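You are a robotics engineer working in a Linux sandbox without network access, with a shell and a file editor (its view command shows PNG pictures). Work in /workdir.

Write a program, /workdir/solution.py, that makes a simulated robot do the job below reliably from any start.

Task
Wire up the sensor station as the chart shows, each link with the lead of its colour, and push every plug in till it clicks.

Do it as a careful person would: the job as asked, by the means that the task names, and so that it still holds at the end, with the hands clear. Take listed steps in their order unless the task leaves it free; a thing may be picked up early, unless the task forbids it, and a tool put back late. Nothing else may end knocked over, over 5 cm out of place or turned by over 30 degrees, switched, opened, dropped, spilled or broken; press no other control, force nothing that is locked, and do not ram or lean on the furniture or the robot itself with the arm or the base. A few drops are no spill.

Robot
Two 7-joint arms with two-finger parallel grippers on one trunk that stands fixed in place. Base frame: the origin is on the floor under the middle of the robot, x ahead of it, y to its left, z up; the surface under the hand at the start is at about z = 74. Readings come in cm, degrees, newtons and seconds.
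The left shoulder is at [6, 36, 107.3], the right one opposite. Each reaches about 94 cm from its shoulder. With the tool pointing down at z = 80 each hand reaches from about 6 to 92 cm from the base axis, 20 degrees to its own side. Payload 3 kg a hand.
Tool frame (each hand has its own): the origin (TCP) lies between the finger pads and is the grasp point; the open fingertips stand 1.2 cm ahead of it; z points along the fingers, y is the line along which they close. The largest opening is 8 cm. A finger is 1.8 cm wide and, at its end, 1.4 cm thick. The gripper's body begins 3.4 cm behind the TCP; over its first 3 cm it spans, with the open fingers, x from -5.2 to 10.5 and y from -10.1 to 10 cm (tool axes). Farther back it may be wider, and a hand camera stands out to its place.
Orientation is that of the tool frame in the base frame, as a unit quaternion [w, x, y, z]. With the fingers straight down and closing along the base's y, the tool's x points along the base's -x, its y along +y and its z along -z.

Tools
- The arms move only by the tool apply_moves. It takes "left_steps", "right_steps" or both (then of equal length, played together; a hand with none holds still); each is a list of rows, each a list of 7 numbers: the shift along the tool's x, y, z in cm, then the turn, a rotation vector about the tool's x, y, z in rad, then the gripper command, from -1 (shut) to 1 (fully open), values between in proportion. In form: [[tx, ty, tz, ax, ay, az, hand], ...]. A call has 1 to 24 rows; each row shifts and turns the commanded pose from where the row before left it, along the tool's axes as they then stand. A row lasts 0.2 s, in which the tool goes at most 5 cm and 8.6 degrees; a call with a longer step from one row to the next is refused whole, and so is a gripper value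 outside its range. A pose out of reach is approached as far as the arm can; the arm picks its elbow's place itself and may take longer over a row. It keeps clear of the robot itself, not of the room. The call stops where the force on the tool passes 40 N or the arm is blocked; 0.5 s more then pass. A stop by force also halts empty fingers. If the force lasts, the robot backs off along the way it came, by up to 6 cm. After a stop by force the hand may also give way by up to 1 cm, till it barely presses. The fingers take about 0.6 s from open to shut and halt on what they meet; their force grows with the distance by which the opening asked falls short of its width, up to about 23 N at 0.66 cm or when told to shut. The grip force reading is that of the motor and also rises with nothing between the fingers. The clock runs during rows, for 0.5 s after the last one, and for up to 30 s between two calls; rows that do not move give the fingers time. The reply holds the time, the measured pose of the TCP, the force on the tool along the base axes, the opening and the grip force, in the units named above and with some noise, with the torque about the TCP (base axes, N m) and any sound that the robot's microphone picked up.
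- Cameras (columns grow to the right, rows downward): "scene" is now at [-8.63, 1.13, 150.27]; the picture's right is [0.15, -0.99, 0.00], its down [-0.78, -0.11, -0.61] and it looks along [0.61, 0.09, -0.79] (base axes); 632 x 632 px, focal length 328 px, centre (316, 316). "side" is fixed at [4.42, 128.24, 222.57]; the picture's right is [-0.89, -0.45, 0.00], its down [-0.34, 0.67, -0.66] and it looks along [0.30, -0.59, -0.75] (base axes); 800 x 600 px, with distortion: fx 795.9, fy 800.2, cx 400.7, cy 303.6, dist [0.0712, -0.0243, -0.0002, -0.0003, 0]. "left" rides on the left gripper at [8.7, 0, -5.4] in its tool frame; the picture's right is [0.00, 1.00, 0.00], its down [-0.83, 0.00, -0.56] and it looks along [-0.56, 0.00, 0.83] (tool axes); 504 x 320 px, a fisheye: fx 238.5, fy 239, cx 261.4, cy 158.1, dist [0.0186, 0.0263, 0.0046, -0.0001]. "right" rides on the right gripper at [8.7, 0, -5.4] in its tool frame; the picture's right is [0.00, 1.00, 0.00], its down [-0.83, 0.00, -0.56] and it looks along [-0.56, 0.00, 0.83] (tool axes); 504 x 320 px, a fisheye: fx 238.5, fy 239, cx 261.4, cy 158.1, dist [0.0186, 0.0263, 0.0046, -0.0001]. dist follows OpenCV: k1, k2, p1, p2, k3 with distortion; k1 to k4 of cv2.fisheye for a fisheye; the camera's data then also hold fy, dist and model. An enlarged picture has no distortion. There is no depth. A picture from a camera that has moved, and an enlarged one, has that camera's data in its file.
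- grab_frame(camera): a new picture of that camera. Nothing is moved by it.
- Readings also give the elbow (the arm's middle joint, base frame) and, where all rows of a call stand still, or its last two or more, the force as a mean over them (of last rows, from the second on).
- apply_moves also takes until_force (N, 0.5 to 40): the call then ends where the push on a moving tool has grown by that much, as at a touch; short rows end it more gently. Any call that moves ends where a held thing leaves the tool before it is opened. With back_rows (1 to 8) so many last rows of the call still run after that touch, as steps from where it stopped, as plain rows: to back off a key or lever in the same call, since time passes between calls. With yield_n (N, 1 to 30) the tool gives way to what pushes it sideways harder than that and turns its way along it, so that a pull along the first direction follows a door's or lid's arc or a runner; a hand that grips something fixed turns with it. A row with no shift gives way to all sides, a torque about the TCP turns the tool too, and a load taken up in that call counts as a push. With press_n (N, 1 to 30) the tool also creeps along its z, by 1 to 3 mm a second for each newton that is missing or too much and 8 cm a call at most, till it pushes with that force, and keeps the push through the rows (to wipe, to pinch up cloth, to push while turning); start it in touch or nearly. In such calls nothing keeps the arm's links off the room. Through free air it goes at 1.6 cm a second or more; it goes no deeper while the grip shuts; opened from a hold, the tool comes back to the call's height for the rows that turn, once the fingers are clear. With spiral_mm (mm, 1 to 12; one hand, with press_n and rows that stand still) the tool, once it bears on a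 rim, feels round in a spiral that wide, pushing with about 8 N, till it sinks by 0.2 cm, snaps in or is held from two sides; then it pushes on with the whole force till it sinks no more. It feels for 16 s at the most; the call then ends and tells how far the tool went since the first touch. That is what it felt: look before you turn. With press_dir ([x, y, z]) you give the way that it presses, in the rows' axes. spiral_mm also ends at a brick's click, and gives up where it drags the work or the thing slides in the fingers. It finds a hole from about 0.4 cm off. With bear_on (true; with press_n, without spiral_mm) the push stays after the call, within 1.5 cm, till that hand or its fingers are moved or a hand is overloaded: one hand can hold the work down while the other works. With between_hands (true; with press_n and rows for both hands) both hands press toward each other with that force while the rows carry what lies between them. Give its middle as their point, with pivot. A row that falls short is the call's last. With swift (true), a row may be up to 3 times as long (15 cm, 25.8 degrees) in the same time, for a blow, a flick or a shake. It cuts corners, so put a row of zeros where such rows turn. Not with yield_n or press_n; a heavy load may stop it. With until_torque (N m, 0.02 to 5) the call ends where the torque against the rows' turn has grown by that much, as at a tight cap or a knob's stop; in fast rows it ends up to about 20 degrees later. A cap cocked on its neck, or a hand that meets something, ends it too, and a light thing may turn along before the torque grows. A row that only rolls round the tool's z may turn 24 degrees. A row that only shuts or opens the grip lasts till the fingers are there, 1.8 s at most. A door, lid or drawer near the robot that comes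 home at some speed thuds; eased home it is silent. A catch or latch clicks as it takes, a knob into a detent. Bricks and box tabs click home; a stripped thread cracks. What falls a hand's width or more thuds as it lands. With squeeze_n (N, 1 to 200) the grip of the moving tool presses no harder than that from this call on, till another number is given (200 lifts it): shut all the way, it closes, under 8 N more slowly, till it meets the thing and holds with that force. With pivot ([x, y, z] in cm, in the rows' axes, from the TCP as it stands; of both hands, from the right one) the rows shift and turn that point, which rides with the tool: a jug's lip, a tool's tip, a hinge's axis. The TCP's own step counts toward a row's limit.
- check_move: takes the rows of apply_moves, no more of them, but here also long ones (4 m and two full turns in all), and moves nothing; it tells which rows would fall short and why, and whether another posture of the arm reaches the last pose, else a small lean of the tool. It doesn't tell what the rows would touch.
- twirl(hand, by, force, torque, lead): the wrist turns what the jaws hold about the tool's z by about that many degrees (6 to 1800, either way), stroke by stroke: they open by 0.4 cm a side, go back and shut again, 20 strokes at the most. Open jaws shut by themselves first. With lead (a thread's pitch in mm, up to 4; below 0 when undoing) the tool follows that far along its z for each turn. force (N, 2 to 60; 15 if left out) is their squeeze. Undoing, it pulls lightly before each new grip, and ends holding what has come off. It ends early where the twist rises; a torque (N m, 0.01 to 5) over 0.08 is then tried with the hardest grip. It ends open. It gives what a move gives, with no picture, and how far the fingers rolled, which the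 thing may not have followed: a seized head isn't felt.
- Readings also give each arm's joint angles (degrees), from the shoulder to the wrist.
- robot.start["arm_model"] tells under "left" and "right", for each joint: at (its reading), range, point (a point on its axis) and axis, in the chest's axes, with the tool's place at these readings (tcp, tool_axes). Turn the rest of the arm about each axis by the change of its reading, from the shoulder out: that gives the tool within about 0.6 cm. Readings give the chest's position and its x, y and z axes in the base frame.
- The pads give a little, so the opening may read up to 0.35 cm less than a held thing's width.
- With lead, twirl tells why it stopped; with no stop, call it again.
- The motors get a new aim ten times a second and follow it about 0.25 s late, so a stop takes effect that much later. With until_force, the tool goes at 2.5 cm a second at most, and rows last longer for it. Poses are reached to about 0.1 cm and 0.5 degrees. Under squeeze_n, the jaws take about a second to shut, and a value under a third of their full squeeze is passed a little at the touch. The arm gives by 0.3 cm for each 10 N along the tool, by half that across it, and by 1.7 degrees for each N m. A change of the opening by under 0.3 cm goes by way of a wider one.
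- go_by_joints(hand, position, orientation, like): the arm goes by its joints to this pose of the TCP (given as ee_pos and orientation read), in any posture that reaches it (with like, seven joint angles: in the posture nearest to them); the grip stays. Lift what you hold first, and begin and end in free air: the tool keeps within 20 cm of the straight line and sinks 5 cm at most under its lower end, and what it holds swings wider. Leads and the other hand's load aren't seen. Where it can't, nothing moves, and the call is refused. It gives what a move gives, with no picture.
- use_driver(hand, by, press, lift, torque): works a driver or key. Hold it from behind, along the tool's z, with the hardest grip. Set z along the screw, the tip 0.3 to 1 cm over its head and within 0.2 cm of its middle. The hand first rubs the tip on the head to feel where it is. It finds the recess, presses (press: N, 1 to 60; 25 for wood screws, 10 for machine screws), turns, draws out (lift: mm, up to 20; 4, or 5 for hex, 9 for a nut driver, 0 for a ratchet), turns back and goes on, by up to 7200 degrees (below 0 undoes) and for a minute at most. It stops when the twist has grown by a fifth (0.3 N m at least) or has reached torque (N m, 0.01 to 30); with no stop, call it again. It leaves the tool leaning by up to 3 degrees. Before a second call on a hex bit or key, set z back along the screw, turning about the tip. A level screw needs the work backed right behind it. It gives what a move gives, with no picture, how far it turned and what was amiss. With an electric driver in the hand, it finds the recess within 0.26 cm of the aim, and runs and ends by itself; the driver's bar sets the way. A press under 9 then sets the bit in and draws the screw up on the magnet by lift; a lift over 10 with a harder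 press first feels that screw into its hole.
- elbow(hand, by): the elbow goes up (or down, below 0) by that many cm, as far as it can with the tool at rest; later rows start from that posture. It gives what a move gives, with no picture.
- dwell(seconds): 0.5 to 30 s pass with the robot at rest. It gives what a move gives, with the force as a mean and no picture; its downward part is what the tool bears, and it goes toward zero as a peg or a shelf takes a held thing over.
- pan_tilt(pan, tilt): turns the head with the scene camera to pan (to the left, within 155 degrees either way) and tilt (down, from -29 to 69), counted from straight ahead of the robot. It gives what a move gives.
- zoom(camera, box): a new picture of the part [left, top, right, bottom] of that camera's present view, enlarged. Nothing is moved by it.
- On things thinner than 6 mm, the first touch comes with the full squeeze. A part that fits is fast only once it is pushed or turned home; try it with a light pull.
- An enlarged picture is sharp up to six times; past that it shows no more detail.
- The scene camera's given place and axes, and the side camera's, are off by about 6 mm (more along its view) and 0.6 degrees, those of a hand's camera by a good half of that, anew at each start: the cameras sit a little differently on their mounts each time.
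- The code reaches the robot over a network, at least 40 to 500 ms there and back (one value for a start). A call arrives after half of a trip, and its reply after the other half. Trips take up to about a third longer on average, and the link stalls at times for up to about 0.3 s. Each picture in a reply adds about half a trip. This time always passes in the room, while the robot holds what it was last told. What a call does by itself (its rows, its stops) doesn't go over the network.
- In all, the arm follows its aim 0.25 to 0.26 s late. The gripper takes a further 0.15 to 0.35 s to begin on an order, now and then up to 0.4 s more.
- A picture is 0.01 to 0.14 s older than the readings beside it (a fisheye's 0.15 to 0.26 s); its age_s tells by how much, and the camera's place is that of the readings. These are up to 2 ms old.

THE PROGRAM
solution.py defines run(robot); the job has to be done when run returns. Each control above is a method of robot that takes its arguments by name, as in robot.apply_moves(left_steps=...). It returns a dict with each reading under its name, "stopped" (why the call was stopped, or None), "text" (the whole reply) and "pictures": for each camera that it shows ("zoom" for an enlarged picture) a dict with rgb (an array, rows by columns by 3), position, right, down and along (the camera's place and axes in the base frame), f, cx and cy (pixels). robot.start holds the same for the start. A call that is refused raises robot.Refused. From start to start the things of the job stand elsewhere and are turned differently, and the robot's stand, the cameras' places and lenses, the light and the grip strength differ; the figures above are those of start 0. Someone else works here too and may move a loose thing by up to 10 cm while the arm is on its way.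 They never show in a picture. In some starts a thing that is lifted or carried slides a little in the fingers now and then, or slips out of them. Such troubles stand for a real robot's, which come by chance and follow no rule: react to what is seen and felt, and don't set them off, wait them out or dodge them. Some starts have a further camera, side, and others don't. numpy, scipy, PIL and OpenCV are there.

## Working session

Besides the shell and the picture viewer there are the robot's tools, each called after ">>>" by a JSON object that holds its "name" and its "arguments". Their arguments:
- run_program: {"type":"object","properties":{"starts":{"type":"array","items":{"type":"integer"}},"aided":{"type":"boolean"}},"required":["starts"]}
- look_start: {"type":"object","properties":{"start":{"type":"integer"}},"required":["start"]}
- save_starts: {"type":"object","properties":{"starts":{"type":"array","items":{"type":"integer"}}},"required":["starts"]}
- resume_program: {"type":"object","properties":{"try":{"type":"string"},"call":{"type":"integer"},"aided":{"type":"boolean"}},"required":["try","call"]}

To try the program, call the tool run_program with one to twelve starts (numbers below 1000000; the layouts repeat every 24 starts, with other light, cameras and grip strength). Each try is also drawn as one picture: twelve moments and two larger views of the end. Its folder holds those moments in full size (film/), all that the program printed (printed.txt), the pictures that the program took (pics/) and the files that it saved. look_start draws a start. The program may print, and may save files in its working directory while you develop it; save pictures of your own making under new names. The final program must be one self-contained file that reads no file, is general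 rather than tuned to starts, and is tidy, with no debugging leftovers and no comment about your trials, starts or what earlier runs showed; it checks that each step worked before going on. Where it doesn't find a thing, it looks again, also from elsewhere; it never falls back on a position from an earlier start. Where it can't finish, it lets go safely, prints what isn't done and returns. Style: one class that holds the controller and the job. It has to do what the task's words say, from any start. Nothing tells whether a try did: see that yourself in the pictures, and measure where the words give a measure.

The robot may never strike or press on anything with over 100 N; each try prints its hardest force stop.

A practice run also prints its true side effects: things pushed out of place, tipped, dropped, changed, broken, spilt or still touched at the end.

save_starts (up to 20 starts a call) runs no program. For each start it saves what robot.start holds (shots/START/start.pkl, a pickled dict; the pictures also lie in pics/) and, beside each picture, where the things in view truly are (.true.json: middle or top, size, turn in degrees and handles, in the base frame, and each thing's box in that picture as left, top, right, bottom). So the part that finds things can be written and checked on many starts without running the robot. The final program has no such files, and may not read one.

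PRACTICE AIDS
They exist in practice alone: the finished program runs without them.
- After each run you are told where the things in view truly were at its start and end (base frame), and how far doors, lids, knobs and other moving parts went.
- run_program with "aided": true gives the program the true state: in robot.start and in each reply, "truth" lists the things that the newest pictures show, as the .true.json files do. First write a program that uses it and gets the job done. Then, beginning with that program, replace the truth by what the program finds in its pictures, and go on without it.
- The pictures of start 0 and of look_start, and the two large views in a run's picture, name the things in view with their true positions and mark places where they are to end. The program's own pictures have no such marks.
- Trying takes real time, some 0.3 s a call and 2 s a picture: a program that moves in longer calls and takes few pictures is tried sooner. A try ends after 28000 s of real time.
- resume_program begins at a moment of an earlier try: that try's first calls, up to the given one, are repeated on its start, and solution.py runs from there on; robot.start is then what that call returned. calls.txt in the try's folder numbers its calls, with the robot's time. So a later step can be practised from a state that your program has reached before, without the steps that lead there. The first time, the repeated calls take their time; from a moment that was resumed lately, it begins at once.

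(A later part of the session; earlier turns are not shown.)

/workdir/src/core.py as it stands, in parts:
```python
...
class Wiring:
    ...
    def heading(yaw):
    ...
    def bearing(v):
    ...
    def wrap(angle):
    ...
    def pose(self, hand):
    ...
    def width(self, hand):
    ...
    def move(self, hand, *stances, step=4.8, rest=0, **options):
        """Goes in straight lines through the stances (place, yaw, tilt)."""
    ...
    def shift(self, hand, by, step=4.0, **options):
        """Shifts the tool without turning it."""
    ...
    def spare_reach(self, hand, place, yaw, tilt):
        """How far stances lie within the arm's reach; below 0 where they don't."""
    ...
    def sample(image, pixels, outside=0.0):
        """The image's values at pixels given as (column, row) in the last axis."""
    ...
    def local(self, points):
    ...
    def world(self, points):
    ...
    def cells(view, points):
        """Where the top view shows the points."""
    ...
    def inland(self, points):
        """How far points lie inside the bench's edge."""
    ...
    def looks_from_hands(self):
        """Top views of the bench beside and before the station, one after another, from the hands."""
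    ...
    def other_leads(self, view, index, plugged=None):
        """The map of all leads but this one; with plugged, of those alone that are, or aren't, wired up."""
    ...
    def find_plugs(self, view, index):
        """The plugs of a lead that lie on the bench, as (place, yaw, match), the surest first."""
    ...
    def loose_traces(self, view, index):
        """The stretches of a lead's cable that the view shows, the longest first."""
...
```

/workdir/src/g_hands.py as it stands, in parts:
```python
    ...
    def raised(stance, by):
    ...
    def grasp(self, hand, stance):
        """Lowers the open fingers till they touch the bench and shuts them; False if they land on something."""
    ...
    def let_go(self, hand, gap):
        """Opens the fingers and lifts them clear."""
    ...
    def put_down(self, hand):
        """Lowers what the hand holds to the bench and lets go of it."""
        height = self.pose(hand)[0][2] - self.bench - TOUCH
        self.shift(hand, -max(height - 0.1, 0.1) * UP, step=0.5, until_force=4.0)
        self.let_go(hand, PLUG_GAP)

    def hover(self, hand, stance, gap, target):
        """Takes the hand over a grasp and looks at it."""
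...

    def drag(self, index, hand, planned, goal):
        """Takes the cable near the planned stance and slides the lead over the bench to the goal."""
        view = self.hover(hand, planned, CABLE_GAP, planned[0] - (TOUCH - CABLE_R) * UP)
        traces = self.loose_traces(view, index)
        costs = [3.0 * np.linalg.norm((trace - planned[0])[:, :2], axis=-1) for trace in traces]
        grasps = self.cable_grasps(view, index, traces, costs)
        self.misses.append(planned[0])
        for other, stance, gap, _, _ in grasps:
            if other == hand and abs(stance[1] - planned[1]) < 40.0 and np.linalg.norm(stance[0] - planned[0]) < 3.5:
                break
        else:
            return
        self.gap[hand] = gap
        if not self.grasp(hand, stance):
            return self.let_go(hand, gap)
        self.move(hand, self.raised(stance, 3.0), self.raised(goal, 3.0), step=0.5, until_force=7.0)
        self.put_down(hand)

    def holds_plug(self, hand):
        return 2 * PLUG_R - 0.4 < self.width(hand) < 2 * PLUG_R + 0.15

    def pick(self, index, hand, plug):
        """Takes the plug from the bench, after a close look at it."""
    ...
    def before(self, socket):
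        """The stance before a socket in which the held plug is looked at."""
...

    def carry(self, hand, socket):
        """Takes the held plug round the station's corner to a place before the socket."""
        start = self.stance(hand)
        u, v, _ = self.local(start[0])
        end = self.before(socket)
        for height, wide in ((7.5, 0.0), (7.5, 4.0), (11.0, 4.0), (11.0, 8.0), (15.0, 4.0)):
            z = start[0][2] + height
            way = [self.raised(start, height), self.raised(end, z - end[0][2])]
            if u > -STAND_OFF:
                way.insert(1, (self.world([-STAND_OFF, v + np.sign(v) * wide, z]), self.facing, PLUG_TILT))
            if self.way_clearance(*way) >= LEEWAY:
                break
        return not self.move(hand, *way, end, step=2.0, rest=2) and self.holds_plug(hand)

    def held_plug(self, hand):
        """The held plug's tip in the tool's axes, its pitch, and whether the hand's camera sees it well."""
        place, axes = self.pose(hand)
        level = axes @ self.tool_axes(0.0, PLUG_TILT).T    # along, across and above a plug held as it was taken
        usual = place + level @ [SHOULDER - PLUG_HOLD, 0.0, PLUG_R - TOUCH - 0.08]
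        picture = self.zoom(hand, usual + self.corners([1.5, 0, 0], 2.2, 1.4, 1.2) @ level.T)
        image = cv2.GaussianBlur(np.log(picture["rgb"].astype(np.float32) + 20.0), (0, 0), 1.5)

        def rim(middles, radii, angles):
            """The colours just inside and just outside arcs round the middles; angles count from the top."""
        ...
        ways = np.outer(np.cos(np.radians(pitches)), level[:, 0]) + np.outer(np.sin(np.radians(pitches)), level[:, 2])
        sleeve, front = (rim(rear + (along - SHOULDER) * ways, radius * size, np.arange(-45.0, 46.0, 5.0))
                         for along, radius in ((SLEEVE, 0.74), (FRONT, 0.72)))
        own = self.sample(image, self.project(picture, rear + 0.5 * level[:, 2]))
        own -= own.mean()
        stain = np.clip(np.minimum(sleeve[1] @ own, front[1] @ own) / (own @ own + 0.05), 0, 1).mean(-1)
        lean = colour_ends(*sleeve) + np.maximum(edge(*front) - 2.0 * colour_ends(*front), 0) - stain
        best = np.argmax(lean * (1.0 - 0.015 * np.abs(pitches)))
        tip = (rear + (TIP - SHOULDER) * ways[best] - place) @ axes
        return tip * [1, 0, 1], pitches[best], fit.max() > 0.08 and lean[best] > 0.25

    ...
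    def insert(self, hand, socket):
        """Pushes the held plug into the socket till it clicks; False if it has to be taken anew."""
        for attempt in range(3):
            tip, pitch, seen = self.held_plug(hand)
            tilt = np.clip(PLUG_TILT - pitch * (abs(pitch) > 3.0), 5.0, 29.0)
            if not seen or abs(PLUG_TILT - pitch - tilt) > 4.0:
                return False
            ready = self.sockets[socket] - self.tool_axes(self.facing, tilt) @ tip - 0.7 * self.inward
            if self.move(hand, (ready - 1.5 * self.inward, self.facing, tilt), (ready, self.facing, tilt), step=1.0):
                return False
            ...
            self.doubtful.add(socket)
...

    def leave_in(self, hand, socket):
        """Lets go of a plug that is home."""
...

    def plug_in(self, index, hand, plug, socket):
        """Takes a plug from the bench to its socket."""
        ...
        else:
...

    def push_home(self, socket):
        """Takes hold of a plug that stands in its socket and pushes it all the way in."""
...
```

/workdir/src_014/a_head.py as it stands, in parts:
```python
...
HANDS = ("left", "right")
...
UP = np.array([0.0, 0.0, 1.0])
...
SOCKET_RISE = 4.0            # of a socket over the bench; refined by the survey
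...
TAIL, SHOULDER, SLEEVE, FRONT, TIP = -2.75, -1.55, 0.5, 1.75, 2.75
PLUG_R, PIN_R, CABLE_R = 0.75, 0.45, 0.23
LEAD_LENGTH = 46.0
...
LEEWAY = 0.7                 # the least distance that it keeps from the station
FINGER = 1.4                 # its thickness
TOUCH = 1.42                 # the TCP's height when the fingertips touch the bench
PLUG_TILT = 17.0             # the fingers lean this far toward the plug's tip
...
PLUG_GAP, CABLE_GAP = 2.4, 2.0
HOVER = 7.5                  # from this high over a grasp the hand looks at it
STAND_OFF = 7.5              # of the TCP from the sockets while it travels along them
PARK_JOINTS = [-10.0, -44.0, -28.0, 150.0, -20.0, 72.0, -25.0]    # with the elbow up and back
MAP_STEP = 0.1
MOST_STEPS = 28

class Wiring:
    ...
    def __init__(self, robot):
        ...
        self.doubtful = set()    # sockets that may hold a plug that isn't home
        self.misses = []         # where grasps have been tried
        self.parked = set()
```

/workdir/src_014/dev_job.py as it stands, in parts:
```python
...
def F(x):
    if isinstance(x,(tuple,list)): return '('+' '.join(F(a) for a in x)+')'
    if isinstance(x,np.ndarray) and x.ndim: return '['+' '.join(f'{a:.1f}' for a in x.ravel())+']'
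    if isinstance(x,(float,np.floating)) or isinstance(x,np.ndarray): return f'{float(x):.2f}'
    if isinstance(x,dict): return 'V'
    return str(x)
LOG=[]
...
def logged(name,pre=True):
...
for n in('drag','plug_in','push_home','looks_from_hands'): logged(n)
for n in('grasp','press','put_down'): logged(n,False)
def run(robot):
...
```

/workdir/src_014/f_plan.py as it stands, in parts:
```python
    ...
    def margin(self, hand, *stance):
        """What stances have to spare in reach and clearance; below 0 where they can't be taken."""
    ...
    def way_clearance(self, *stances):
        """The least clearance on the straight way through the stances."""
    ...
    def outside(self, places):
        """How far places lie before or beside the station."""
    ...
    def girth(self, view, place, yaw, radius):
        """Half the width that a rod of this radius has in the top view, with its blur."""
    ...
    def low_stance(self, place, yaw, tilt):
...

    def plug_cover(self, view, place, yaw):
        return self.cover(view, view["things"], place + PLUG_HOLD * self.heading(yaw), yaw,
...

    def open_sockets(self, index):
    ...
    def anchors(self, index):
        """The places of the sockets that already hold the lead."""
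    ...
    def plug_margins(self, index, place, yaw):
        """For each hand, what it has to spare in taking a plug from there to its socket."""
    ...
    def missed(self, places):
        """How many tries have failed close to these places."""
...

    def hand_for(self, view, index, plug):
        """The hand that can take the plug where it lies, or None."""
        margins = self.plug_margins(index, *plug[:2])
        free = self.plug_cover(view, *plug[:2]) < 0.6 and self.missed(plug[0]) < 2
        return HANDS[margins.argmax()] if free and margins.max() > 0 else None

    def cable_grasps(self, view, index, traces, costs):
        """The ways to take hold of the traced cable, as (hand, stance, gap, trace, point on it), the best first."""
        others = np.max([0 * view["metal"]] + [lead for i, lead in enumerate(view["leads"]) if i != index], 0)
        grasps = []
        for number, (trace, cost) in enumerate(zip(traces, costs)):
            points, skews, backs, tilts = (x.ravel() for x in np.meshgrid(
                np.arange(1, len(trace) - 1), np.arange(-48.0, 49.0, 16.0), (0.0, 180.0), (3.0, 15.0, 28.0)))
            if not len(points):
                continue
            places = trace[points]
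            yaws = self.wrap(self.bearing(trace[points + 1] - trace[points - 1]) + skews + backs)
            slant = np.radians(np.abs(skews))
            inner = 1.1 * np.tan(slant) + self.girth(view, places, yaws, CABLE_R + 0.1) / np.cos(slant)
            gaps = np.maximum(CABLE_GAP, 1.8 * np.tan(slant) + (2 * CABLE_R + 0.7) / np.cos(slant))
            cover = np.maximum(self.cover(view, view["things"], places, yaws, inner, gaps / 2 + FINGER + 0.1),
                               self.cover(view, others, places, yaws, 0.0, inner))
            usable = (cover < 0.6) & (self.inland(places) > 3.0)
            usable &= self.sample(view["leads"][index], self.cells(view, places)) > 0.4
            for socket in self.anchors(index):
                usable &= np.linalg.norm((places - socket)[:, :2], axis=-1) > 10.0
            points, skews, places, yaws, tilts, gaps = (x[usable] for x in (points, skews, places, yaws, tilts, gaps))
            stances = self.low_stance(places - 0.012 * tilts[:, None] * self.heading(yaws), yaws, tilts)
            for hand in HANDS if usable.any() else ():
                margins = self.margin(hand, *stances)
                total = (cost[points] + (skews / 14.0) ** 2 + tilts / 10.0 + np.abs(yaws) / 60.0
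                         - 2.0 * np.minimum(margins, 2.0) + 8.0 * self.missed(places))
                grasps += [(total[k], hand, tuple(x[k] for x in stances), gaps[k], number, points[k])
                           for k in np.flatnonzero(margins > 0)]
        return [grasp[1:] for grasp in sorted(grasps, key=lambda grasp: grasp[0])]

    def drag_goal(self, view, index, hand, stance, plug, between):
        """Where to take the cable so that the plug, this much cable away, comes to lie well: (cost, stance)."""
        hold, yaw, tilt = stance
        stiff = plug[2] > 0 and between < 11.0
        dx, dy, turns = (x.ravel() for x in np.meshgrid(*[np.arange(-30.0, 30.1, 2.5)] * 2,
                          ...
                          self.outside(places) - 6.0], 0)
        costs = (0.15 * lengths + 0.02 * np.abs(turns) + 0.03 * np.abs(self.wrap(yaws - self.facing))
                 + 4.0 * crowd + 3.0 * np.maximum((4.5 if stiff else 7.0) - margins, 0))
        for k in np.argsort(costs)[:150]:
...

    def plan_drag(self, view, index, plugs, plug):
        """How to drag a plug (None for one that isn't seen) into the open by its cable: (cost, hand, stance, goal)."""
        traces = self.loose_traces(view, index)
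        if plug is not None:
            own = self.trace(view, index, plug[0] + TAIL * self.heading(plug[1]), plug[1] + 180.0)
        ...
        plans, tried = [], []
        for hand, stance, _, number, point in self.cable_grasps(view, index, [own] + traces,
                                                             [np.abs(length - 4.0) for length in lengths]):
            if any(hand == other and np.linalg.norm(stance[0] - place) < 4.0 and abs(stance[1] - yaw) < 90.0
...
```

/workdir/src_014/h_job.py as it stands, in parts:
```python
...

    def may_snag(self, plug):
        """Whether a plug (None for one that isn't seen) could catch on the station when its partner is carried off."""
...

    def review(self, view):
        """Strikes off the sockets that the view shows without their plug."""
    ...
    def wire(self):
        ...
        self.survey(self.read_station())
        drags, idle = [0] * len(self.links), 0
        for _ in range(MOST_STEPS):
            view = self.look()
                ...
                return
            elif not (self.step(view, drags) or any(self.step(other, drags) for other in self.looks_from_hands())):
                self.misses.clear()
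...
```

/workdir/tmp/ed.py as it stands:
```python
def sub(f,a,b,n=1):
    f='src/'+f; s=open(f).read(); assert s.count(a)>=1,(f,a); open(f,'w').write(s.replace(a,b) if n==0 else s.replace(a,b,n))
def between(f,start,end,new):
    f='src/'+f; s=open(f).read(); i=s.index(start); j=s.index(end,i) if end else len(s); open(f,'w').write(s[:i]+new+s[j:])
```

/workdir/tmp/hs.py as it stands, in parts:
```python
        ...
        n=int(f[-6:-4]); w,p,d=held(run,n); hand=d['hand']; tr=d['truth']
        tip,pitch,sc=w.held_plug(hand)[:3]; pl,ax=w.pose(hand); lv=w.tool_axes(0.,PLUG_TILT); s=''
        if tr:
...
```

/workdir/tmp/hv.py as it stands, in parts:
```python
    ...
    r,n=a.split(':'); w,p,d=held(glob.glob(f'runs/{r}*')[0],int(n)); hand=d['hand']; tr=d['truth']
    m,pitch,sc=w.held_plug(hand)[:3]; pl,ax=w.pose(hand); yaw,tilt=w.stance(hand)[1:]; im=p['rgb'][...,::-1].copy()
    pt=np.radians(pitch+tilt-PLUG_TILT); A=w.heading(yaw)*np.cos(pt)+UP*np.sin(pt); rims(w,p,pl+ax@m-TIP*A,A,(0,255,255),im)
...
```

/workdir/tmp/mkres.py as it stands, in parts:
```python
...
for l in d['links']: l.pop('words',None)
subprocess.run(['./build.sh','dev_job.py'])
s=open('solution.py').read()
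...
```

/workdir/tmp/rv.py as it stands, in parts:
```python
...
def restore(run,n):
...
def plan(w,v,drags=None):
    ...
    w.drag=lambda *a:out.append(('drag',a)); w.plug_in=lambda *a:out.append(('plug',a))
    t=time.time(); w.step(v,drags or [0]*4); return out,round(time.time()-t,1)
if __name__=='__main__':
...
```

```bash
cd /workdir && python3 - <<'E'
import sys; sys.path[:0]=['tmp']
from ed import *
sub('a_head.py','''STAND_OFF = 7.5 ''','''HANG = 54.0                  # from this high a whole lead hangs clear of the bench
STAND_OFF = 7.5 ''')
sub('a_head.py','MOST_STEPS = 28','MOST_STEPS = 22')
sub('a_head.py','''        self.misses = []         # where grasps have been tried
''','''        self.misses = []         # where grasps have been tried
        self.drags = []          # the leads that have been dragged, once for each time
''')
# planning
between('f_plan.py','    def hand_for(','    def drag_goal(','''    def hand_for(self, view, index, plug):
        """The hand that can take the plug where it lies, or None."""
        margins = self.plug_margins(index, *plug[:2])
        if margins.max() <= 0 or self.plug_cover(view, *plug[:2]) > 0.6 or self.missed(plug[0]) >= 2:
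            return None
        side = np.sign(self.local(self.sockets[self.links[index]["sockets"]])[:, 1].mean())
        return HANDS[np.argmax(np.minimum(margins, 2.0) + np.where(margins > 0, [side, -side], -2.0))]

    def hanging_place(self, view, index, hand):
        """A socket, and where to hang a lead so that its free plug lands in the open on the way down to it."""
        sockets, sides, angles, lengths = (x.ravel() for x in np.meshgrid(
            self.open_sockets(index), (-1, 1), np.arange(60.0, 106.0, 5.0), (30.0, 34.0, 38.0, 42.0)))
        feet = self.sockets[sockets] - SOCKET_RISE * UP
        tops = feet + lengths[:, None] * self.heading(self.facing + sides * angles) + HANG * UP
        landings = feet + np.minimum(lengths - 2.0, 33.0)[:, None] * self.heading(self.facing + sides * (angles + 13.0))
        own = cv2.dilate(view["leads"][index], np.ones((51, 51), np.uint8))
        things = np.maximum(view["things"] * (own < 0.5), self.other_leads(view, index))
        room = cv2.distanceTransform((cv2.blur(things, (3, 3)) < 0.6).astype(np.uint8), cv2.DIST_L2, 3) * MAP_STEP
        best = np.argmax(np.minimum(self.sample(room, self.cells(view, landings), 8.0), 8.0) + 0.1 * lengths
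                         + np.minimum(self.outside(landings), 9.0) + 0.7 * np.minimum(self.inland(landings), 14.0)
                         + 3.0 * np.minimum(self.outside(tops - 5.0 * self.inward), 8.0)
                         + 3.0 * np.minimum(self.spare_reach(hand, tops, self.facing, PLUG_TILT), 1.0))
        return sockets[best], (tops[best], self.facing, PLUG_TILT)

    def cable_grasps(self, view, index, traces, costs):
        """The ways to take hold of the traced cable, as (hand, stance, trace, point on it), the best first."""
        others, grasps = self.other_leads(view, index), []
        for number, (trace, cost) in enumerate(zip(traces, costs)):
            points, skews, backs, tilts, spreads = (x.ravel() for x in np.meshgrid(
                np.arange(1, len(trace) - 1), np.arange(-48.0, 49.0, 16.0), (0.0, 180.0), (3.0, 15.0, 28.0), (0, 1.2)))
            if not len(points):
                continue
            places = trace[points]
            yaws = self.wrap(self.bearing(trace[points + 1] - trace[points - 1]) + skews + backs)
            slant = np.radians(np.abs(skews))
            inner = spreads + 1.1 * np.tan(slant) + self.girth(view, places, yaws, CABLE_R + 0.1) / np.cos(slant)
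            outer = spreads + np.maximum(CABLE_GAP / 2, 0.9 * np.tan(slant) + 0.6 / np.cos(slant)) + FINGER + 0.1
            cover = np.maximum(self.cover(view, view["things"], places, yaws, inner, outer),
                               self.cover(view, others, places, yaws, 0.0, inner))
            usable = (cover < 0.6) & (inner < 2.8) & (self.inland(places) > 3.0)
            usable &= self.sample(view["leads"][index], self.cells(view, places)) > 0.4
            for socket in self.anchors(index):
                usable &= np.linalg.norm((places - socket)[:, :2], axis=-1) > 10.0
            total = (cost[points] + (skews / 14.0) ** 2 + tilts / 10.0 + np.abs(yaws) / 60.0 + 20.0 * spreads
                     + 8.0 * self.missed(places))[usable]
            stances = self.cable_stance(places[usable], yaws[usable], tilts[usable])
            for hand in HANDS if usable.any() else ():
                margins = self.margin(hand, *stances)
                grasps += [(total[k] - 2.0 * min(margins[k], 2.0), hand, tuple(x[k] for x in stances), number,
                            points[usable][k]) for k in np.flatnonzero(margins > 0)]
        return [grasp[1:] for grasp in sorted(grasps, key=lambda grasp: grasp[0])]

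    def close_grasp(self, view, index, hand, planned):
        """The best grasp of the cable near the planned one in a close view, as (stance, gap), or None."""
        dx, dy, turns, gaps = (x.ravel() for x in np.meshgrid(
            *[np.arange(-3.0, 3.1, 0.25)] * 2, np.arange(-30.0, 31.0, 10.0), (CABLE_GAP, 2.8, 3.6, 4.6, 5.6)))
        places, yaws = planned[0] + np.c_[dx, dy, 0 * dx] - (TOUCH - CABLE_R) * UP, planned[1] + turns
        lines = np.linspace(0.3 - gaps / 2, gaps / 2 - 0.3, 15, axis=-1)[..., None] * self.heading(yaws + 90.0)[:, None]
        held = [self.sample(view["leads"][index], self.cells(view, lines + (places + along * self.heading(yaws))[:, None]))
                for along in (-0.6, 0.6)]
        usable = np.min(np.max(held, -1), 0) > 0.5
        costs = np.hypot(dx, dy) + np.abs(turns) / 30.0 + 2.0 * gaps
        places, yaws, gaps, costs = (x[usable] for x in (places, yaws, gaps, costs))
        if not usable.any():
            return None
        inner, outer = gaps / 2 - 0.1, gaps / 2 + FINGER + 0.1
        usable = np.maximum(self.cover(view, view["things"], places, yaws, inner, outer),
                            self.cover(view, self.other_leads(view, index, True), places, yaws, 0.0, inner)) < 0.6
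        costs += (3.0 * self.cover(view, view["things"], places, yaws, inner - 0.3, outer + 0.3)
                  + 5.0 * self.cover(view, self.other_leads(view, index), places, yaws, 0.0, inner))
        for k in np.flatnonzero(usable)[np.argsort(costs[usable])]:
            stance = self.cable_stance(places[k], yaws[k], planned[2])
            if self.margin(hand, *stance) > -0.2:
                return stance, gaps[k]
        return None

''')
sub('f_plan.py','''    def plug_cover(''','''    def cable_stance(self, place, yaw, tilt):
        return self.low_stance(place - 0.012 * np.asarray(tilt)[..., None] * self.heading(yaw), yaw, tilt)

    def plug_cover(''')
sub('f_plan.py','''    def plan_drag(self, view, index, plugs, plug):''','''    def plan_drag(self, view, index, traces, plugs, plug):''')
sub('f_plan.py','''        traces = self.loose_traces(view, index)
        if plug is not None:''','''        if plug is not None:''')
sub('f_plan.py','''        for hand, stance, _, number, point in self.cable_grasps(view, index, [own] + traces,
                                                             [np.abs(length - 4.0) for length in lengths]):''',
'''        for hand, stance, number, point in self.cable_grasps(view, index, [own] + traces,
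                                                             [np.abs(length - 4.0) for length in lengths]):''')
# hands
between('g_hands.py','    def drag(','    def holds_plug(','''    def drag(self, index, hand, planned, goal):
        """Takes the cable near the planned stance and slides the lead over the bench to the goal."""
        self.drags.append(index)
        self.misses.append(planned[0])
        view = self.hover(hand, planned, CABLE_GAP, planned[0] - (TOUCH - CABLE_R) * UP)
        found = self.close_grasp(view, index, hand, planned)
        if found is None:
            return
        stance, gap = found
        self.gap[hand] = gap
        if self.grasp(hand, stance) and self.width(hand) > 0.1:
            self.move(hand, self.raised(stance, 3.0), self.raised(goal, 3.0), step=1.0, until_force=7.0)
            self.put_down(hand)
        else:
            self.let_go(hand, gap)

''')
sub('g_hands.py','''        self.shift(hand, -max(height - 0.1, 0.1) * UP, step=0.5, until_force=4.0)
        self.let_go(hand, PLUG_GAP)''','''        self.shift(hand, -max(height - 0.1, 0.1) * UP, step=0.5, until_force=4.0)
        self.let_go(hand, max(PLUG_GAP, self.width(hand) + 1.0))''')
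between('g_hands.py','    def carry(','    def held_plug(','''    def hang_and_lay(self, hand, top, socket):
        """Lifts the whole lead by the held plug and lays it down again on the way to a place before the socket."""
        start, end = self.stance(hand), self.before(socket)
        outward = np.sign(self.local(start[0])[1]) * self.across
        for wide in (0.0, 4.0, 8.0):
            middle = start[0] + 28.0 * UP - 6.0 * self.heading(start[1]) + wide * outward
            overs = np.linspace(np.r_[middle[:2], top[0][2]], top[0], 11)
            over = overs[np.argmax(np.r_[self.spare_reach(hand, overs[:-1], *top[1:]) > 1.0, True])]
            way = [self.raised(start, HOVER), (middle, *start[1:]), (over, *top[1:])]
            if self.way_clearance(*way) >= LEEWAY:
                break
        if self.move(hand, *way, step=2.0, until_force=6.0):
            self.misses.append(start[0])
            if self.holds_plug(hand):    # the lead is caught somewhere
                self.move(hand, way[0], step=2.5)
            return False
        drop = top[0][2] - end[0][2] - 11.0
        arc = [(np.r_[(top[0] + np.sin(angle) * (end[0] - top[0]))[:2], end[0][2] + np.cos(angle) * drop], *end[1:])
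               for angle in np.linspace(0.0, np.pi / 2, 5)]
        return not (self.move(hand, top, step=2.0, rest=6) or self.move(hand, *arc, step=2.0, rest=2))

    def carry(self, hand, socket, anchor):
        """Takes the second plug round the station's corner to a place before the socket, with its cable held up."""
        start, end = self.stance(hand), self.before(socket)
        u, v, _ = self.local(start[0])
        height = np.sqrt(np.clip((LEAD_LENGTH - 8.0) ** 2 - np.sum((start[0] - anchor) ** 2), HOVER ** 2, 18.0 ** 2))
        z = start[0][2] + height
        for wide in (0.0, 4.0, 8.0):
            way = [self.raised(start, height), self.raised(end, z - end[0][2])]
            if u > -STAND_OFF:
                way.insert(1, (self.world([-STAND_OFF, v + np.sign(v) * wide, z]), *end[1:]))
            if self.way_clearance(*way) >= LEEWAY:
                break
        return not self.move(hand, *way, end, step=2.0, rest=2)

''')
sub('g_hands.py','''        """The held plug's tip in the tool's axes, its pitch, and whether the hand's camera sees it well."""''',
'''        """The held plug's tip in the tool's axes and its pitch: as seen, or else as it was taken."""''')
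sub('g_hands.py','''        tip = (rear + (TIP - SHOULDER) * ways[best] - place) @ axes
        return tip * [1, 0, 1], pitches[best], fit.max() > 0.08 and lean[best] > 0.25''',
'''        if fit.max() < 0.08 or lean[best] < 0.25:
            rear, best = usual, np.argmin(np.abs(pitches))
        return (rear + (TIP - SHOULDER) * ways[best] - place) @ axes * [1, 0, 1], pitches[best]''')
sub('g_hands.py','''            tip, pitch, seen = self.held_plug(hand)
''','''            tip, pitch = self.held_plug(hand)
''')
sub('g_hands.py','''            if not seen or abs(PLUG_TILT - pitch - tilt) > 4.0:''','''            if not self.holds_plug(hand) or abs(PLUG_TILT - pitch - tilt) > 4.0:''')
between('g_hands.py','    def plug_in(','    def push_home(','''    def plug_in(self, view, index, hand, plug):
        """Takes a plug from the bench to one of its sockets."""
        if not self.pick(index, hand, plug):
            return self.misses.append(plug[0])
        if self.anchors(index):
            socket = self.open_sockets(index)[0]
            there = self.carry(hand, socket, self.anchors(index)[0])
        else:
            socket, top = self.hanging_place(view, index, hand)
            there = self.hang_and_lay(hand, top, socket)
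        if there and self.insert(hand, socket):
            self.leave_in(hand, socket)
        elif self.width(hand) > 0.1:
            u, v, _ = self.local(self.pose(hand)[0])
            if abs(v) < self.solids[2, 1, 1] + 3.0 and -11.0 < u < 8.0:
                self.shift(hand, -(u + 11.0) * self.inward, step=2.0)
            self.put_down(hand)
        else:
            self.let_go(hand, PLUG_GAP)

''')
between('h_job.py','    def may_snag(','    def review(','''    def precedence(self, view, index, traces):
        """A begun lead goes first, then the uppermost, then the nearest to the sockets; a stubborn one waits."""
        buried = self.buried(view, index, traces)
        nearest = min((np.linalg.norm(self.local(trace)[:, :2] + [10.0, 0.0], axis=-1).min() for trace in traces),
                      default=np.inf)
        return self.drags.count(index) // 4, len(self.open_sockets(index)), buried * (buried > 0.25), nearest

    def step(self, view):
        """Plugs in one plug, or drags one into the open; False if the view offers neither."""
        traces = {index: self.loose_traces(view, index) for index in range(len(self.links)) if self.open_sockets(index)}
        for index in sorted(traces, key=lambda index: self.precedence(view, index, traces[index])):
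            count = len(self.open_sockets(index))
            plugs = self.find_plugs(view, index)[:count]
            for plug in sorted(plugs, key=lambda plug: (self.missed(plug[0]), -self.outside(plug[0]))):
                if hand := self.hand_for(view, index, plug):
                    self.plug_in(view, index, hand, plug)
                    return True
            plans = [self.plan_drag(view, index, traces[index], plugs, plug) for plug in (plugs + [None])[:count]]
            if any(plans):
                self.drag(index, *min(filter(None, plans), key=lambda plan: plan[0])[1:])
                return True
        return False

''')
sub('h_job.py','''        drags, idle = [0] * len(self.links), 0
''','''        idle = 0
''')
sub('h_job.py','''(self.step(view, drags) or any(self.step(other, drags) for other in self.looks_from_hands()))''','''(self.step(view) or any(self.step(other) for other in self.looks_from_hands()))''')
sub('dev_job.py','''for n in('grasp','press','put_down'): logged(n,False)''','''for n in('grasp','press','put_down','hang_and_lay','carry'): logged(n,False)''')
s=open('tmp/rv.py').read().replace("w.step(v,drags or [0]*4)","w.step(v)"); open('tmp/rv.py','w').write(s)
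s=open('tmp/hs.py').read().replace("tip,pitch,sc=w.held_plug(hand)[:3]","tip,pitch=w.held_plug(hand); sc=''"); open('tmp/hs.py','w').write(s)
s=open('tmp/hv.py').read().replace("m,pitch,sc=w.held_plug(hand)[:3]","m,pitch=w.held_plug(hand)"); open('tmp/hv.py','w').write(s)
E
./build.sh dev_job.py; cat > tmp/t12.py <<'E'
import sys; sys.path[:0]=['src','tmp']
from rv import *
for run,ns in (('014_start31',(1,9)),('014_start43',(1,21,32)),('014_start24',(1,))):
  for n in ns:
    w,v,pics,d=restore('runs/'+run,n); w.misses=[]; out,t=plan(w,v); print(run,n,F(out),t)
    if out and out[0][0]=='plug' and not w.anchors(out[0][1][1]):
        s,top=w.hanging_place(*out[0][1][:3]); print('   socket',s,'top',w.local(top[0]),w.spare_reach(out[0][1][2],*top))
log=open('runs/014_start31/steps.txt').read()
for run,n,idx,hand,pl in (('014_start31',10,1,'left',([73.9,41.1,75.5],-94.,28.)),('014_start31',12,1,'left',([72.4,39.8,75.5],-92.,28.)),('014_start43',27,2,'right',([80.6,-23.3,75.4],104.,15.)),('014_start43',35,2,'right',([76.7,-22,75.4],124.,28.)),('014_start31',18,2,'right',([71.4,-26.1,75.5],31.8,28.)),('014_start31',20,2,'right',([70.9,-35.2,75.5],64.6,3.))):
    w,v,pics,d=restore('runs/'+run,n); t=time.time(); print(run,n,F(w.close_grasp(v,idx,hand,(np.array(pl[0]),*pl[1:]))),round(time.time()-t,1))
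E
python3 tmp/t12.py
```

```text
014_start31 1 ((drag (1 left ([67.9 45.0 75.5] -26.78 3.00) ([60.4 55.0 75.5] -26.78 3.00)))) 3.2
014_start31 9 ((drag (2 right ([71.4 -26.0 75.5] 33.55 28.00) ([63.9 -48.5 75.5] 33.55 28.00)))) 3.3
014_start43 1 ((plug ({'corner': array([ 42.06, -58.02,  74.17]), 'eye': array([ -8.04,   0.54, 152.16]), 'pictures': [{'position': array([ -8.04,   0.54, 152.16]), 'right': array([ 0.07, -1.  , -0.  ]), 'down': array([-0.67, -0.05, -0.74]), 'along': array([ 0.74,  0.06, -0.67]), 'f': 1136.3, 'cx': -178.5, 'cy': 193.0, 'age_s': 0.026, 'free side': array([-0., -0., -1.]), 'rgb': array([[[189, 187, 181],
        [205, 204, 198],
        [203, 201, 196],
        ...,
        [ 75,  97,  85],
        [ 75,  98,  85],
        [ 73,  97,  84]],

       [[206, 204, 199],
        [204, 203, 197],
        [203, 202, 196],
        ...,
        [ 76,  98,  86],
        [ 76,  98,  86],
        [ 73,  96,  84]],

       [[204, 203, 197],
        [203, 202, 196],
        [204, 203, 196],
        ...,
        [ 77,  99,  86],
        [ 75,  98,  86],
        [ 72,  95,  86]],

       ...,

       [[123, 111, 105],
        [122, 109, 104],
        [123, 110, 105],
        ...,
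        [102,  96,  91],
        [103,  97,  93],
        [102,  96,  92]],

       [[123, 111, 105],
        [123, 111, 105],
        [122, 109, 104],
        ...,
        [104,  97,  92],
        [104,  97,  93],
        [102,  95,  91]],

       [[124, 113, 106],
        [122, 109, 104],
        [124, 110, 105],
        ...,
        [104,  97,  92],
        [103,  96,  91],
        [102,  96,  91]]], shape=(632, 632, 3), dtype=uint8)}, {'position': array([ -8.04,   0.55, 152.16]), 'right': array([ 0.07, -1.  , -0.  ]), 'down': array([-0.67, -0.05, -0.74]), 'along': array([ 0.74,  0.06, -0.67]), 'f': 1261.5, 'cx': 380.3, 'cy': 214.2, 'age_s': 0.016, 'free side': array([-0., -0., -1.]), 'rgb': array([[[136, 104,  74],
        [137, 105,  75],
        [137, 105,  75],
        ...,
        [125,  96,  69],
        [123,  95,  67],
        [125,  97,  69]],

       [[137, 105,  75],
        [137, 105,  75],
        [137, 105,  75],
        ...,
        [123,  94,  67],
        [124,  96,  68],
        [124,  96,  68]],

       [[137, 106,  75],
        [138, 106,  76],
        [137, 105,  74],
        ...,
        [122,  94,  66],
        [123,  94,  66],
        [123,  94,  66]],

       ...,

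       [[ 94,  87,  81],
        [ 94,  86,  81],
        [ 94,  85,  81],
        ...,
        [106,  95,  91],
        [106,  94,  90],
        [105,  93,  89]],

       [[ 93,  86,  81],
        [ 93,  85,  80],
        [ 94,  86,  81],
        ...,
        [106,  95,  91],
        [106,  94,  90],
        [106,  94,  90]],

       [[ 92,  85,  80],
        [ 94,  86,  81],
        [ 94,  86,  81],
        ...,
        [107,  95,  92],
        [108,  96,  92],
        [108,  97,  92]]], shape=(632, 632, 3), dtype=uint8)}, {'position': array([ -8.04,   0.55, 152.16]), 'right': array([ 0.07, -1.  , -0.  ]), 'down': array([-0.67, -0.05, -0.74]), 'along': array([ 0.74,  0.06, -0.67]), 'f': 1070.9, 'cx': 804.8, 'cy': 259.2, 'age_s': 0.04, 'free side': array([-0., -0., -1.]), 'rgb': array([[[162, 160, 165],
        [161, 160, 164],
        [176, 176, 180],
        ...,
        [ 60,  59,  59],
        [ 50,  48,  49],
        [113, 109, 109]],

       [[154, 151, 157],
        [164, 161, 167],
        [166, 164, 169],
        ...,
        [ 61,  59,  59],
        [ 53,  51,  51],
        [114, 110, 109]],

       [[169, 165, 172],
        [175, 171, 178],
        [178, 176, 182],
        ...,
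        [ 61,  59,  59],
        [ 53,  51,  51],
        [114, 112, 110]],

       ...,

       [[106, 100,  94],
        [107, 101,  96],
        [106, 101,  95],
        ...,
        [114, 105, 100],
        [114, 106, 100],
        [115, 106, 100]],

       [[107, 101,  96],
        [106, 100,  95],
        [107, 101,  96],
        ...,
        [115, 106, 101],
        [114, 106, 100],
        [116, 108, 102]],

       [[106, 100,  95],
        [108, 101,  96],
        [106,  99,  94],
        ...,
        [113, 105, 100],
        [115, 107, 101],
        [116, 107, 102]]], shape=(632, 632, 3), dtype=uint8)}], 'leads': [array([[-0., -0., -0., ..., -0., -0., -0.],
       [-0., -0., -0., ..., -0., -0., -0.],
       [-0., -0., -0., ..., -0., -0., -0.],
       ...,
       [-0., -0., -0., ..., -0., -0., -0.],
       [-0., -0., -0., ..., -0., -0., -0.],
       [-0., -0., -0., ..., -0., -0., -0.]], shape=(1360, 580), dtype=float32), array([[0., 0., 0., ..., 0., 0., 0.],
       [0., 0., 0., ..., 0., 0., 0.],
       [0., 0., 0., ..., 0., 0., 0.],
       ...,
       [0., 0., 0., ..., 0., 0., 0.],
       [0., 0., 0., ..., 0., 0., 0.],
       [0., 0., 0., ..., 0., 0., 0.]], shape=(1360, 580), dtype=float32), array([[0., 0., 0., ..., 0., 0., 0.],
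       [0., 0., 0., ..., 0., 0., 0.],
       [0., 0., 0., ..., 0., 0., 0.],
       ...,
       [0., 0., 0., ..., 0., 0., 0.],
       [0., 0., 0., ..., 0., 0., 0.],
       [0., 0., 0., ..., 0., 0., 0.]], shape=(1360, 580), dtype=float32), array([[-0., -0., -0., ..., -0., -0., -0.],
       [-0., -0., -0., ..., -0., -0., -0.],
       [-0., -0., -0., ..., -0., -0., -0.],
       ...,
       [-0., -0., -0., ..., -0., -0., -0.],
       [-0., -0., -0., ..., -0., -0., -0.],
       [-0., -0., -0., ..., -0., -0., -0.]], shape=(1360, 580), dtype=float32)], 'seen': array([[0., 0., 0., ..., 0., 0., 0.],
       [0., 0., 0., ..., 0., 0., 0.],
       [0., 0., 0., ..., 0., 0., 0.],
       ...,
       [0., 0., 0., ..., 0., 0., 0.],
       [0., 0., 0., ..., 0., 0., 0.],
       [0., 0., 0., ..., 0., 0., 0.]], shape=(1360, 580), dtype=float32), 'metal': array([[0., 0., 0., ..., 0., 0., 0.],
       [0., 0., 0., ..., 0., 0., 0.],
       [0., 0., 0., ..., 0., 0., 0.],
       ...,
       [0., 0., 0., ..., 0., 0., 0.],
       [0., 0., 0., ..., 0., 0., 0.],
       [0., 0., 0., ..., 0., 0., 0.]], shape=(1360, 580), dtype=float32), 'things': array([[0., 0., 0., ..., 0., 0., 0.],
       [0., 0., 0., ..., 0., 0., 0.],
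       [0., 0., 0., ..., 0., 0., 0.],
       ...,
       [0., 0., 0., ..., 0., 0., 0.],
       [0., 0., 0., ..., 0., 0., 0.],
       [0., 0., 0., ..., 0., 0., 0.]], shape=(1360, 580), dtype=float32)} 0 left ([68.7 56.6 74.7] 35.89 0.98)))) 2.6
   socket 7 top [ -0.01  53.08 127.91] 3.062559015123668
014_start43 21 () 1.6
014_start43 32 () 1.6
014_start24 1 ((plug ({'corner': array([ 41.98, -58.06,  74.2 ]), 'eye': array([ -7.76,   0.6 , 152.03]), 'pictures': [{'position': array([ -7.76,   0.6 , 152.03]), 'right': array([ 0.08, -1.  ,  0.  ]), 'down': array([-0.66, -0.06, -0.75]), 'along': array([ 0.74,  0.06, -0.67]), 'f': 1132.8, 'cx': -182.8, 'cy': 190.8, 'age_s': 0.043, 'free side': array([-0., -0., -1.]), 'rgb': array([[[200, 203, 207],
        [200, 203, 208],
        [199, 202, 206],
        ...,
        [142, 148, 162],
        [139, 145, 158],
        [142, 147, 161]],

       [[201, 205, 209],
        [201, 204, 208],
        [200, 203, 208],
        ...,
        [139, 144, 158],
        [128, 134, 147],
        [141, 146, 160]],

       [[200, 205, 208],
        [201, 205, 209],
        [201, 204, 209],
        ...,
        [142, 147, 161],
        [133, 140, 153],
        [145, 151, 165]],

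       ...,

       [[123, 117, 120],
        [116, 110, 113],
        [118, 112, 116],
        ...,
        [106, 104, 108],
        [106, 105, 108],
        [106, 105, 107]],

       [[122, 117, 119],
        [116, 110, 113],
        [119, 113, 116],
        ...,
        [105, 103, 107],
        [106, 105, 108],
        [106, 104, 107]],

       [[123, 117, 119],
        [120, 114, 117],
        [120, 113, 117],
        ...,
        [105, 105, 108],
        [106, 105, 108],
        [107, 105, 108]]], shape=(632, 632, 3), dtype=uint8)}, {'position': array([ -7.76,   0.6 , 152.03]), 'right': array([ 0.08, -1.  ,  0.  ]), 'down': array([-0.66, -0.06, -0.75]), 'along': array([ 0.74,  0.06, -0.67]), 'f': 1250.8, 'cx': 375.2, 'cy': 215.1, 'age_s': 0.032, 'free side': array([-0., -0., -1.]), 'rgb': array([[[137, 111,  85],
        [137, 112,  86],
        [137, 111,  85],
        ...,
        [119,  94,  72],
        [120,  96,  74],
        [120,  96,  74]],

       [[139, 113,  87],
        [137, 112,  86],
        [139, 114,  88],
        ...,
        [118,  94,  71],
        [118,  94,  72],
        [118,  94,  72]],

       [[139, 114,  88],
        [138, 113,  87],
        [138, 113,  87],
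        ...,
        [118,  94,  72],
        [119,  95,  73],
        [122,  97,  75]],

       ...,

       [[ 95,  91,  92],
        [ 96,  92,  93],
        [ 97,  94,  94],
        ...,
        [111, 104, 107],
        [110, 103, 105],
        [110, 104, 105]],

       [[ 96,  92,  94],
        [ 96,  93,  94],
        [ 96,  92,  94],
        ...,
        [112, 106, 108],
        [110, 105, 106],
        [111, 105, 106]],

       [[ 96,  91,  93],
        [ 97,  93,  95],
        [ 98,  94,  96],
        ...,
        [115, 110, 113],
        [114, 108, 111],
        [118, 111, 114]]], shape=(632, 632, 3), dtype=uint8)}, {'position': array([ -7.76,   0.6 , 152.03]), 'right': array([ 0.08, -1.  ,  0.  ]), 'down': array([-0.66, -0.06, -0.75]), 'along': array([ 0.74,  0.06, -0.67]), 'f': 1072.1, 'cx': 801.3, 'cy': 259.6, 'age_s': 0.028, 'free side': array([-0., -0., -1.]), 'rgb': array([[[153, 159, 181],
        [156, 162, 184],
        [157, 163, 185],
        ...,
        [205, 210, 215],
        [206, 211, 217],
        [205, 211, 215]],

       [[137, 143, 165],
        [142, 148, 170],
        [145, 151, 172],
        ...,
        [208, 212, 217],
        [206, 211, 216],
        [206, 211, 216]],

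       [[152, 158, 181],
        [155, 161, 183],
        [157, 163, 185],
        ...,
        [207, 211, 217],
        [206, 210, 215],
        [208, 212, 217]],

       ...,

       [[115, 114, 117],
        [114, 114, 117],
        [115, 114, 118],
        ...,
        [114, 111, 114],
        [114, 110, 114],
        [115, 110, 115]],

       [[114, 112, 117],
        [116, 115, 120],
        [116, 114, 119],
        ...,
        [115, 111, 115],
        [113, 110, 114],
        [114, 111, 115]],

       [[114, 113, 118],
        [114, 113, 117],
        [114, 113, 118],
        ...,
        [115, 111, 115],
        [115, 112, 116],
        [114, 113, 116]]], shape=(632, 632, 3), dtype=uint8)}], 'leads': [array([[-0., -0., -0., ..., -0., -0., -0.],
       [-0., -0., -0., ..., -0., -0., -0.],
       [-0., -0., -0., ..., -0., -0., -0.],
       ...,
       [-0., -0., -0., ..., -0., -0., -0.],
       [-0., -0., -0., ..., -0., -0., -0.],
       [-0., -0., -0., ..., -0., -0., -0.]], shape=(1360, 580), dtype=float32), array([[0., 0., 0., ..., 0., 0., 0.],
       [0., 0., 0., ..., 0., 0., 0.],
       [0., 0., 0., ..., 0., 0., 0.],
       ...,
       [0., 0., 0., ..., 0., 0., 0.],
       [0., 0., 0., ..., 0., 0., 0.],
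       [0., 0., 0., ..., 0., 0., 0.]], shape=(1360, 580), dtype=float32), array([[0., 0., 0., ..., 0., 0., 0.],
       [0., 0., 0., ..., 0., 0., 0.],
       [0., 0., 0., ..., 0., 0., 0.],
       ...,
       [0., 0., 0., ..., 0., 0., 0.],
       [0., 0., 0., ..., 0., 0., 0.],
       [0., 0., 0., ..., 0., 0., 0.]], shape=(1360, 580), dtype=float32), array([[-0., -0., -0., ..., -0., -0., -0.],
       [-0., -0., -0., ..., -0., -0., -0.],
       [-0., -0., -0., ..., -0., -0., -0.],
       ...,
       [-0., -0., -0., ..., -0., -0., -0.],
       [-0., -0., -0., ..., -0., -0., -0.],
       [-0., -0., -0., ..., -0., -0., -0.]], shape=(1360, 580), dtype=float32)], 'seen': array([[0., 0., 0., ..., 0., 0., 0.],
       [0., 0., 0., ..., 0., 0., 0.],
       [0., 0., 0., ..., 0., 0., 0.],
       ...,
       [0., 0., 0., ..., 0., 0., 0.],
       [0., 0., 0., ..., 0., 0., 0.],
       [0., 0., 0., ..., 0., 0., 0.]], shape=(1360, 580), dtype=float32), 'metal': array([[0., 0., 0., ..., 0., 0., 0.],
       [0., 0., 0., ..., 0., 0., 0.],
       [0., 0., 0., ..., 0., 0., 0.],
       ...,
       [0., 0., 0., ..., 0., 0., 0.],
       [0., 0., 0., ..., 0., 0., 0.],
       [0., 0., 0., ..., 0., 0., 0.]], shape=(1360, 580), dtype=float32), 'things': array([[0., 0., 0., ..., 0., 0., 0.],
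       [0., 0., 0., ..., 0., 0., 0.],
       [0., 0., 0., ..., 0., 0., 0.],
       ...,
       [0., 0., 0., ..., 0., 0., 0.],
       [0., 0., 0., ..., 0., 0., 0.],
       [0., 0., 0., ..., 0., 0., 0.]], shape=(1360, 580), dtype=float32)} 1 left ([82.0 49.5 74.7] 19.70 1.00)))) 1.9
   socket 5 top [  2.68  37.75 127.96] 4.9116785428147836
014_start31 10 (([72.9 43.4 75.5] -84.00 28.00) 2.80) 0.6
014_start31 12 (([72.3 42.9 75.5] -72.00 28.00) 4.60) 0.9
014_start43 27 None 0.4
014_start43 35 None 1.7
014_start31 18 (([70.8 -26.0 75.5] 21.80 28.00) 2.00) 0.4
014_start31 20 (([70.6 -35.7 75.5] 64.60 3.00) 2.00) 0.6
```

```bash
cd /workdir && python3 - <<'E'
import sys; sys.path[:0]=['tmp']
from ed import *
s=open('tmp/io_.py').read().replace("    if isinstance(x,np.ndarray) and x.ndim","    if isinstance(x,dict): return 'V'\n    if isinstance(x,np.ndarray) and x.ndim"); open('tmp/io_.py','w').write(s)
sub('f_plan.py','''        costs = (0.15 * lengths + 0.02 * np.abs(turns) + 0.03 * np.abs(self.wrap(yaws - self.facing))
''','''        lead = np.argwhere(view["leads"][index][::5, ::5] > 0.5)[:, ::-1] * 5 * MAP_STEP + view["corner"][:2]
        lead = lead[np.argsort(self.inland(lead))[:40:4]]
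        overhang = np.maximum(2.0 - self.inland(lead + (holds - hold)[:, None, :2]), 0).sum(-1)
        costs = (0.15 * lengths + 0.02 * np.abs(turns) + 0.03 * np.abs(self.wrap(yaws - self.facing)) + 0.1 * overhang
''')
E
./build.sh dev_job.py; python3 tmp/t12.py | head -9 | cut -c1-150
```

```text
014_start31 1 ((drag (1 left ([67.9 45.0 75.5] -26.78 3.00) ([70.4 62.5 75.5] -56.78 3.00)))) 4.8
014_start31 9 ((drag (2 right ([71.4 -26.0 75.5] 33.55 28.00) ([63.9 -48.5 75.5] 33.55 28.00)))) 3.9
014_start43 1 ((plug (V 0 left ([68.7 56.6 74.7] 35.89 0.98)))) 3.0
   socket 7 top [ -0.01  53.08 127.91] 3.062559015123668
014_start43 21 () 2.2
014_start43 32 () 2.1
014_start24 1 ((plug (V 1 left ([82.0 49.5 74.7] 19.70 1.00)))) 2.9
   socket 5 top [  2.68  37.75 127.96] 4.9116785428147836
014_start31 10 (([72.9 43.4 75.5] -84.00 28.00) 2.80) 0.9
```

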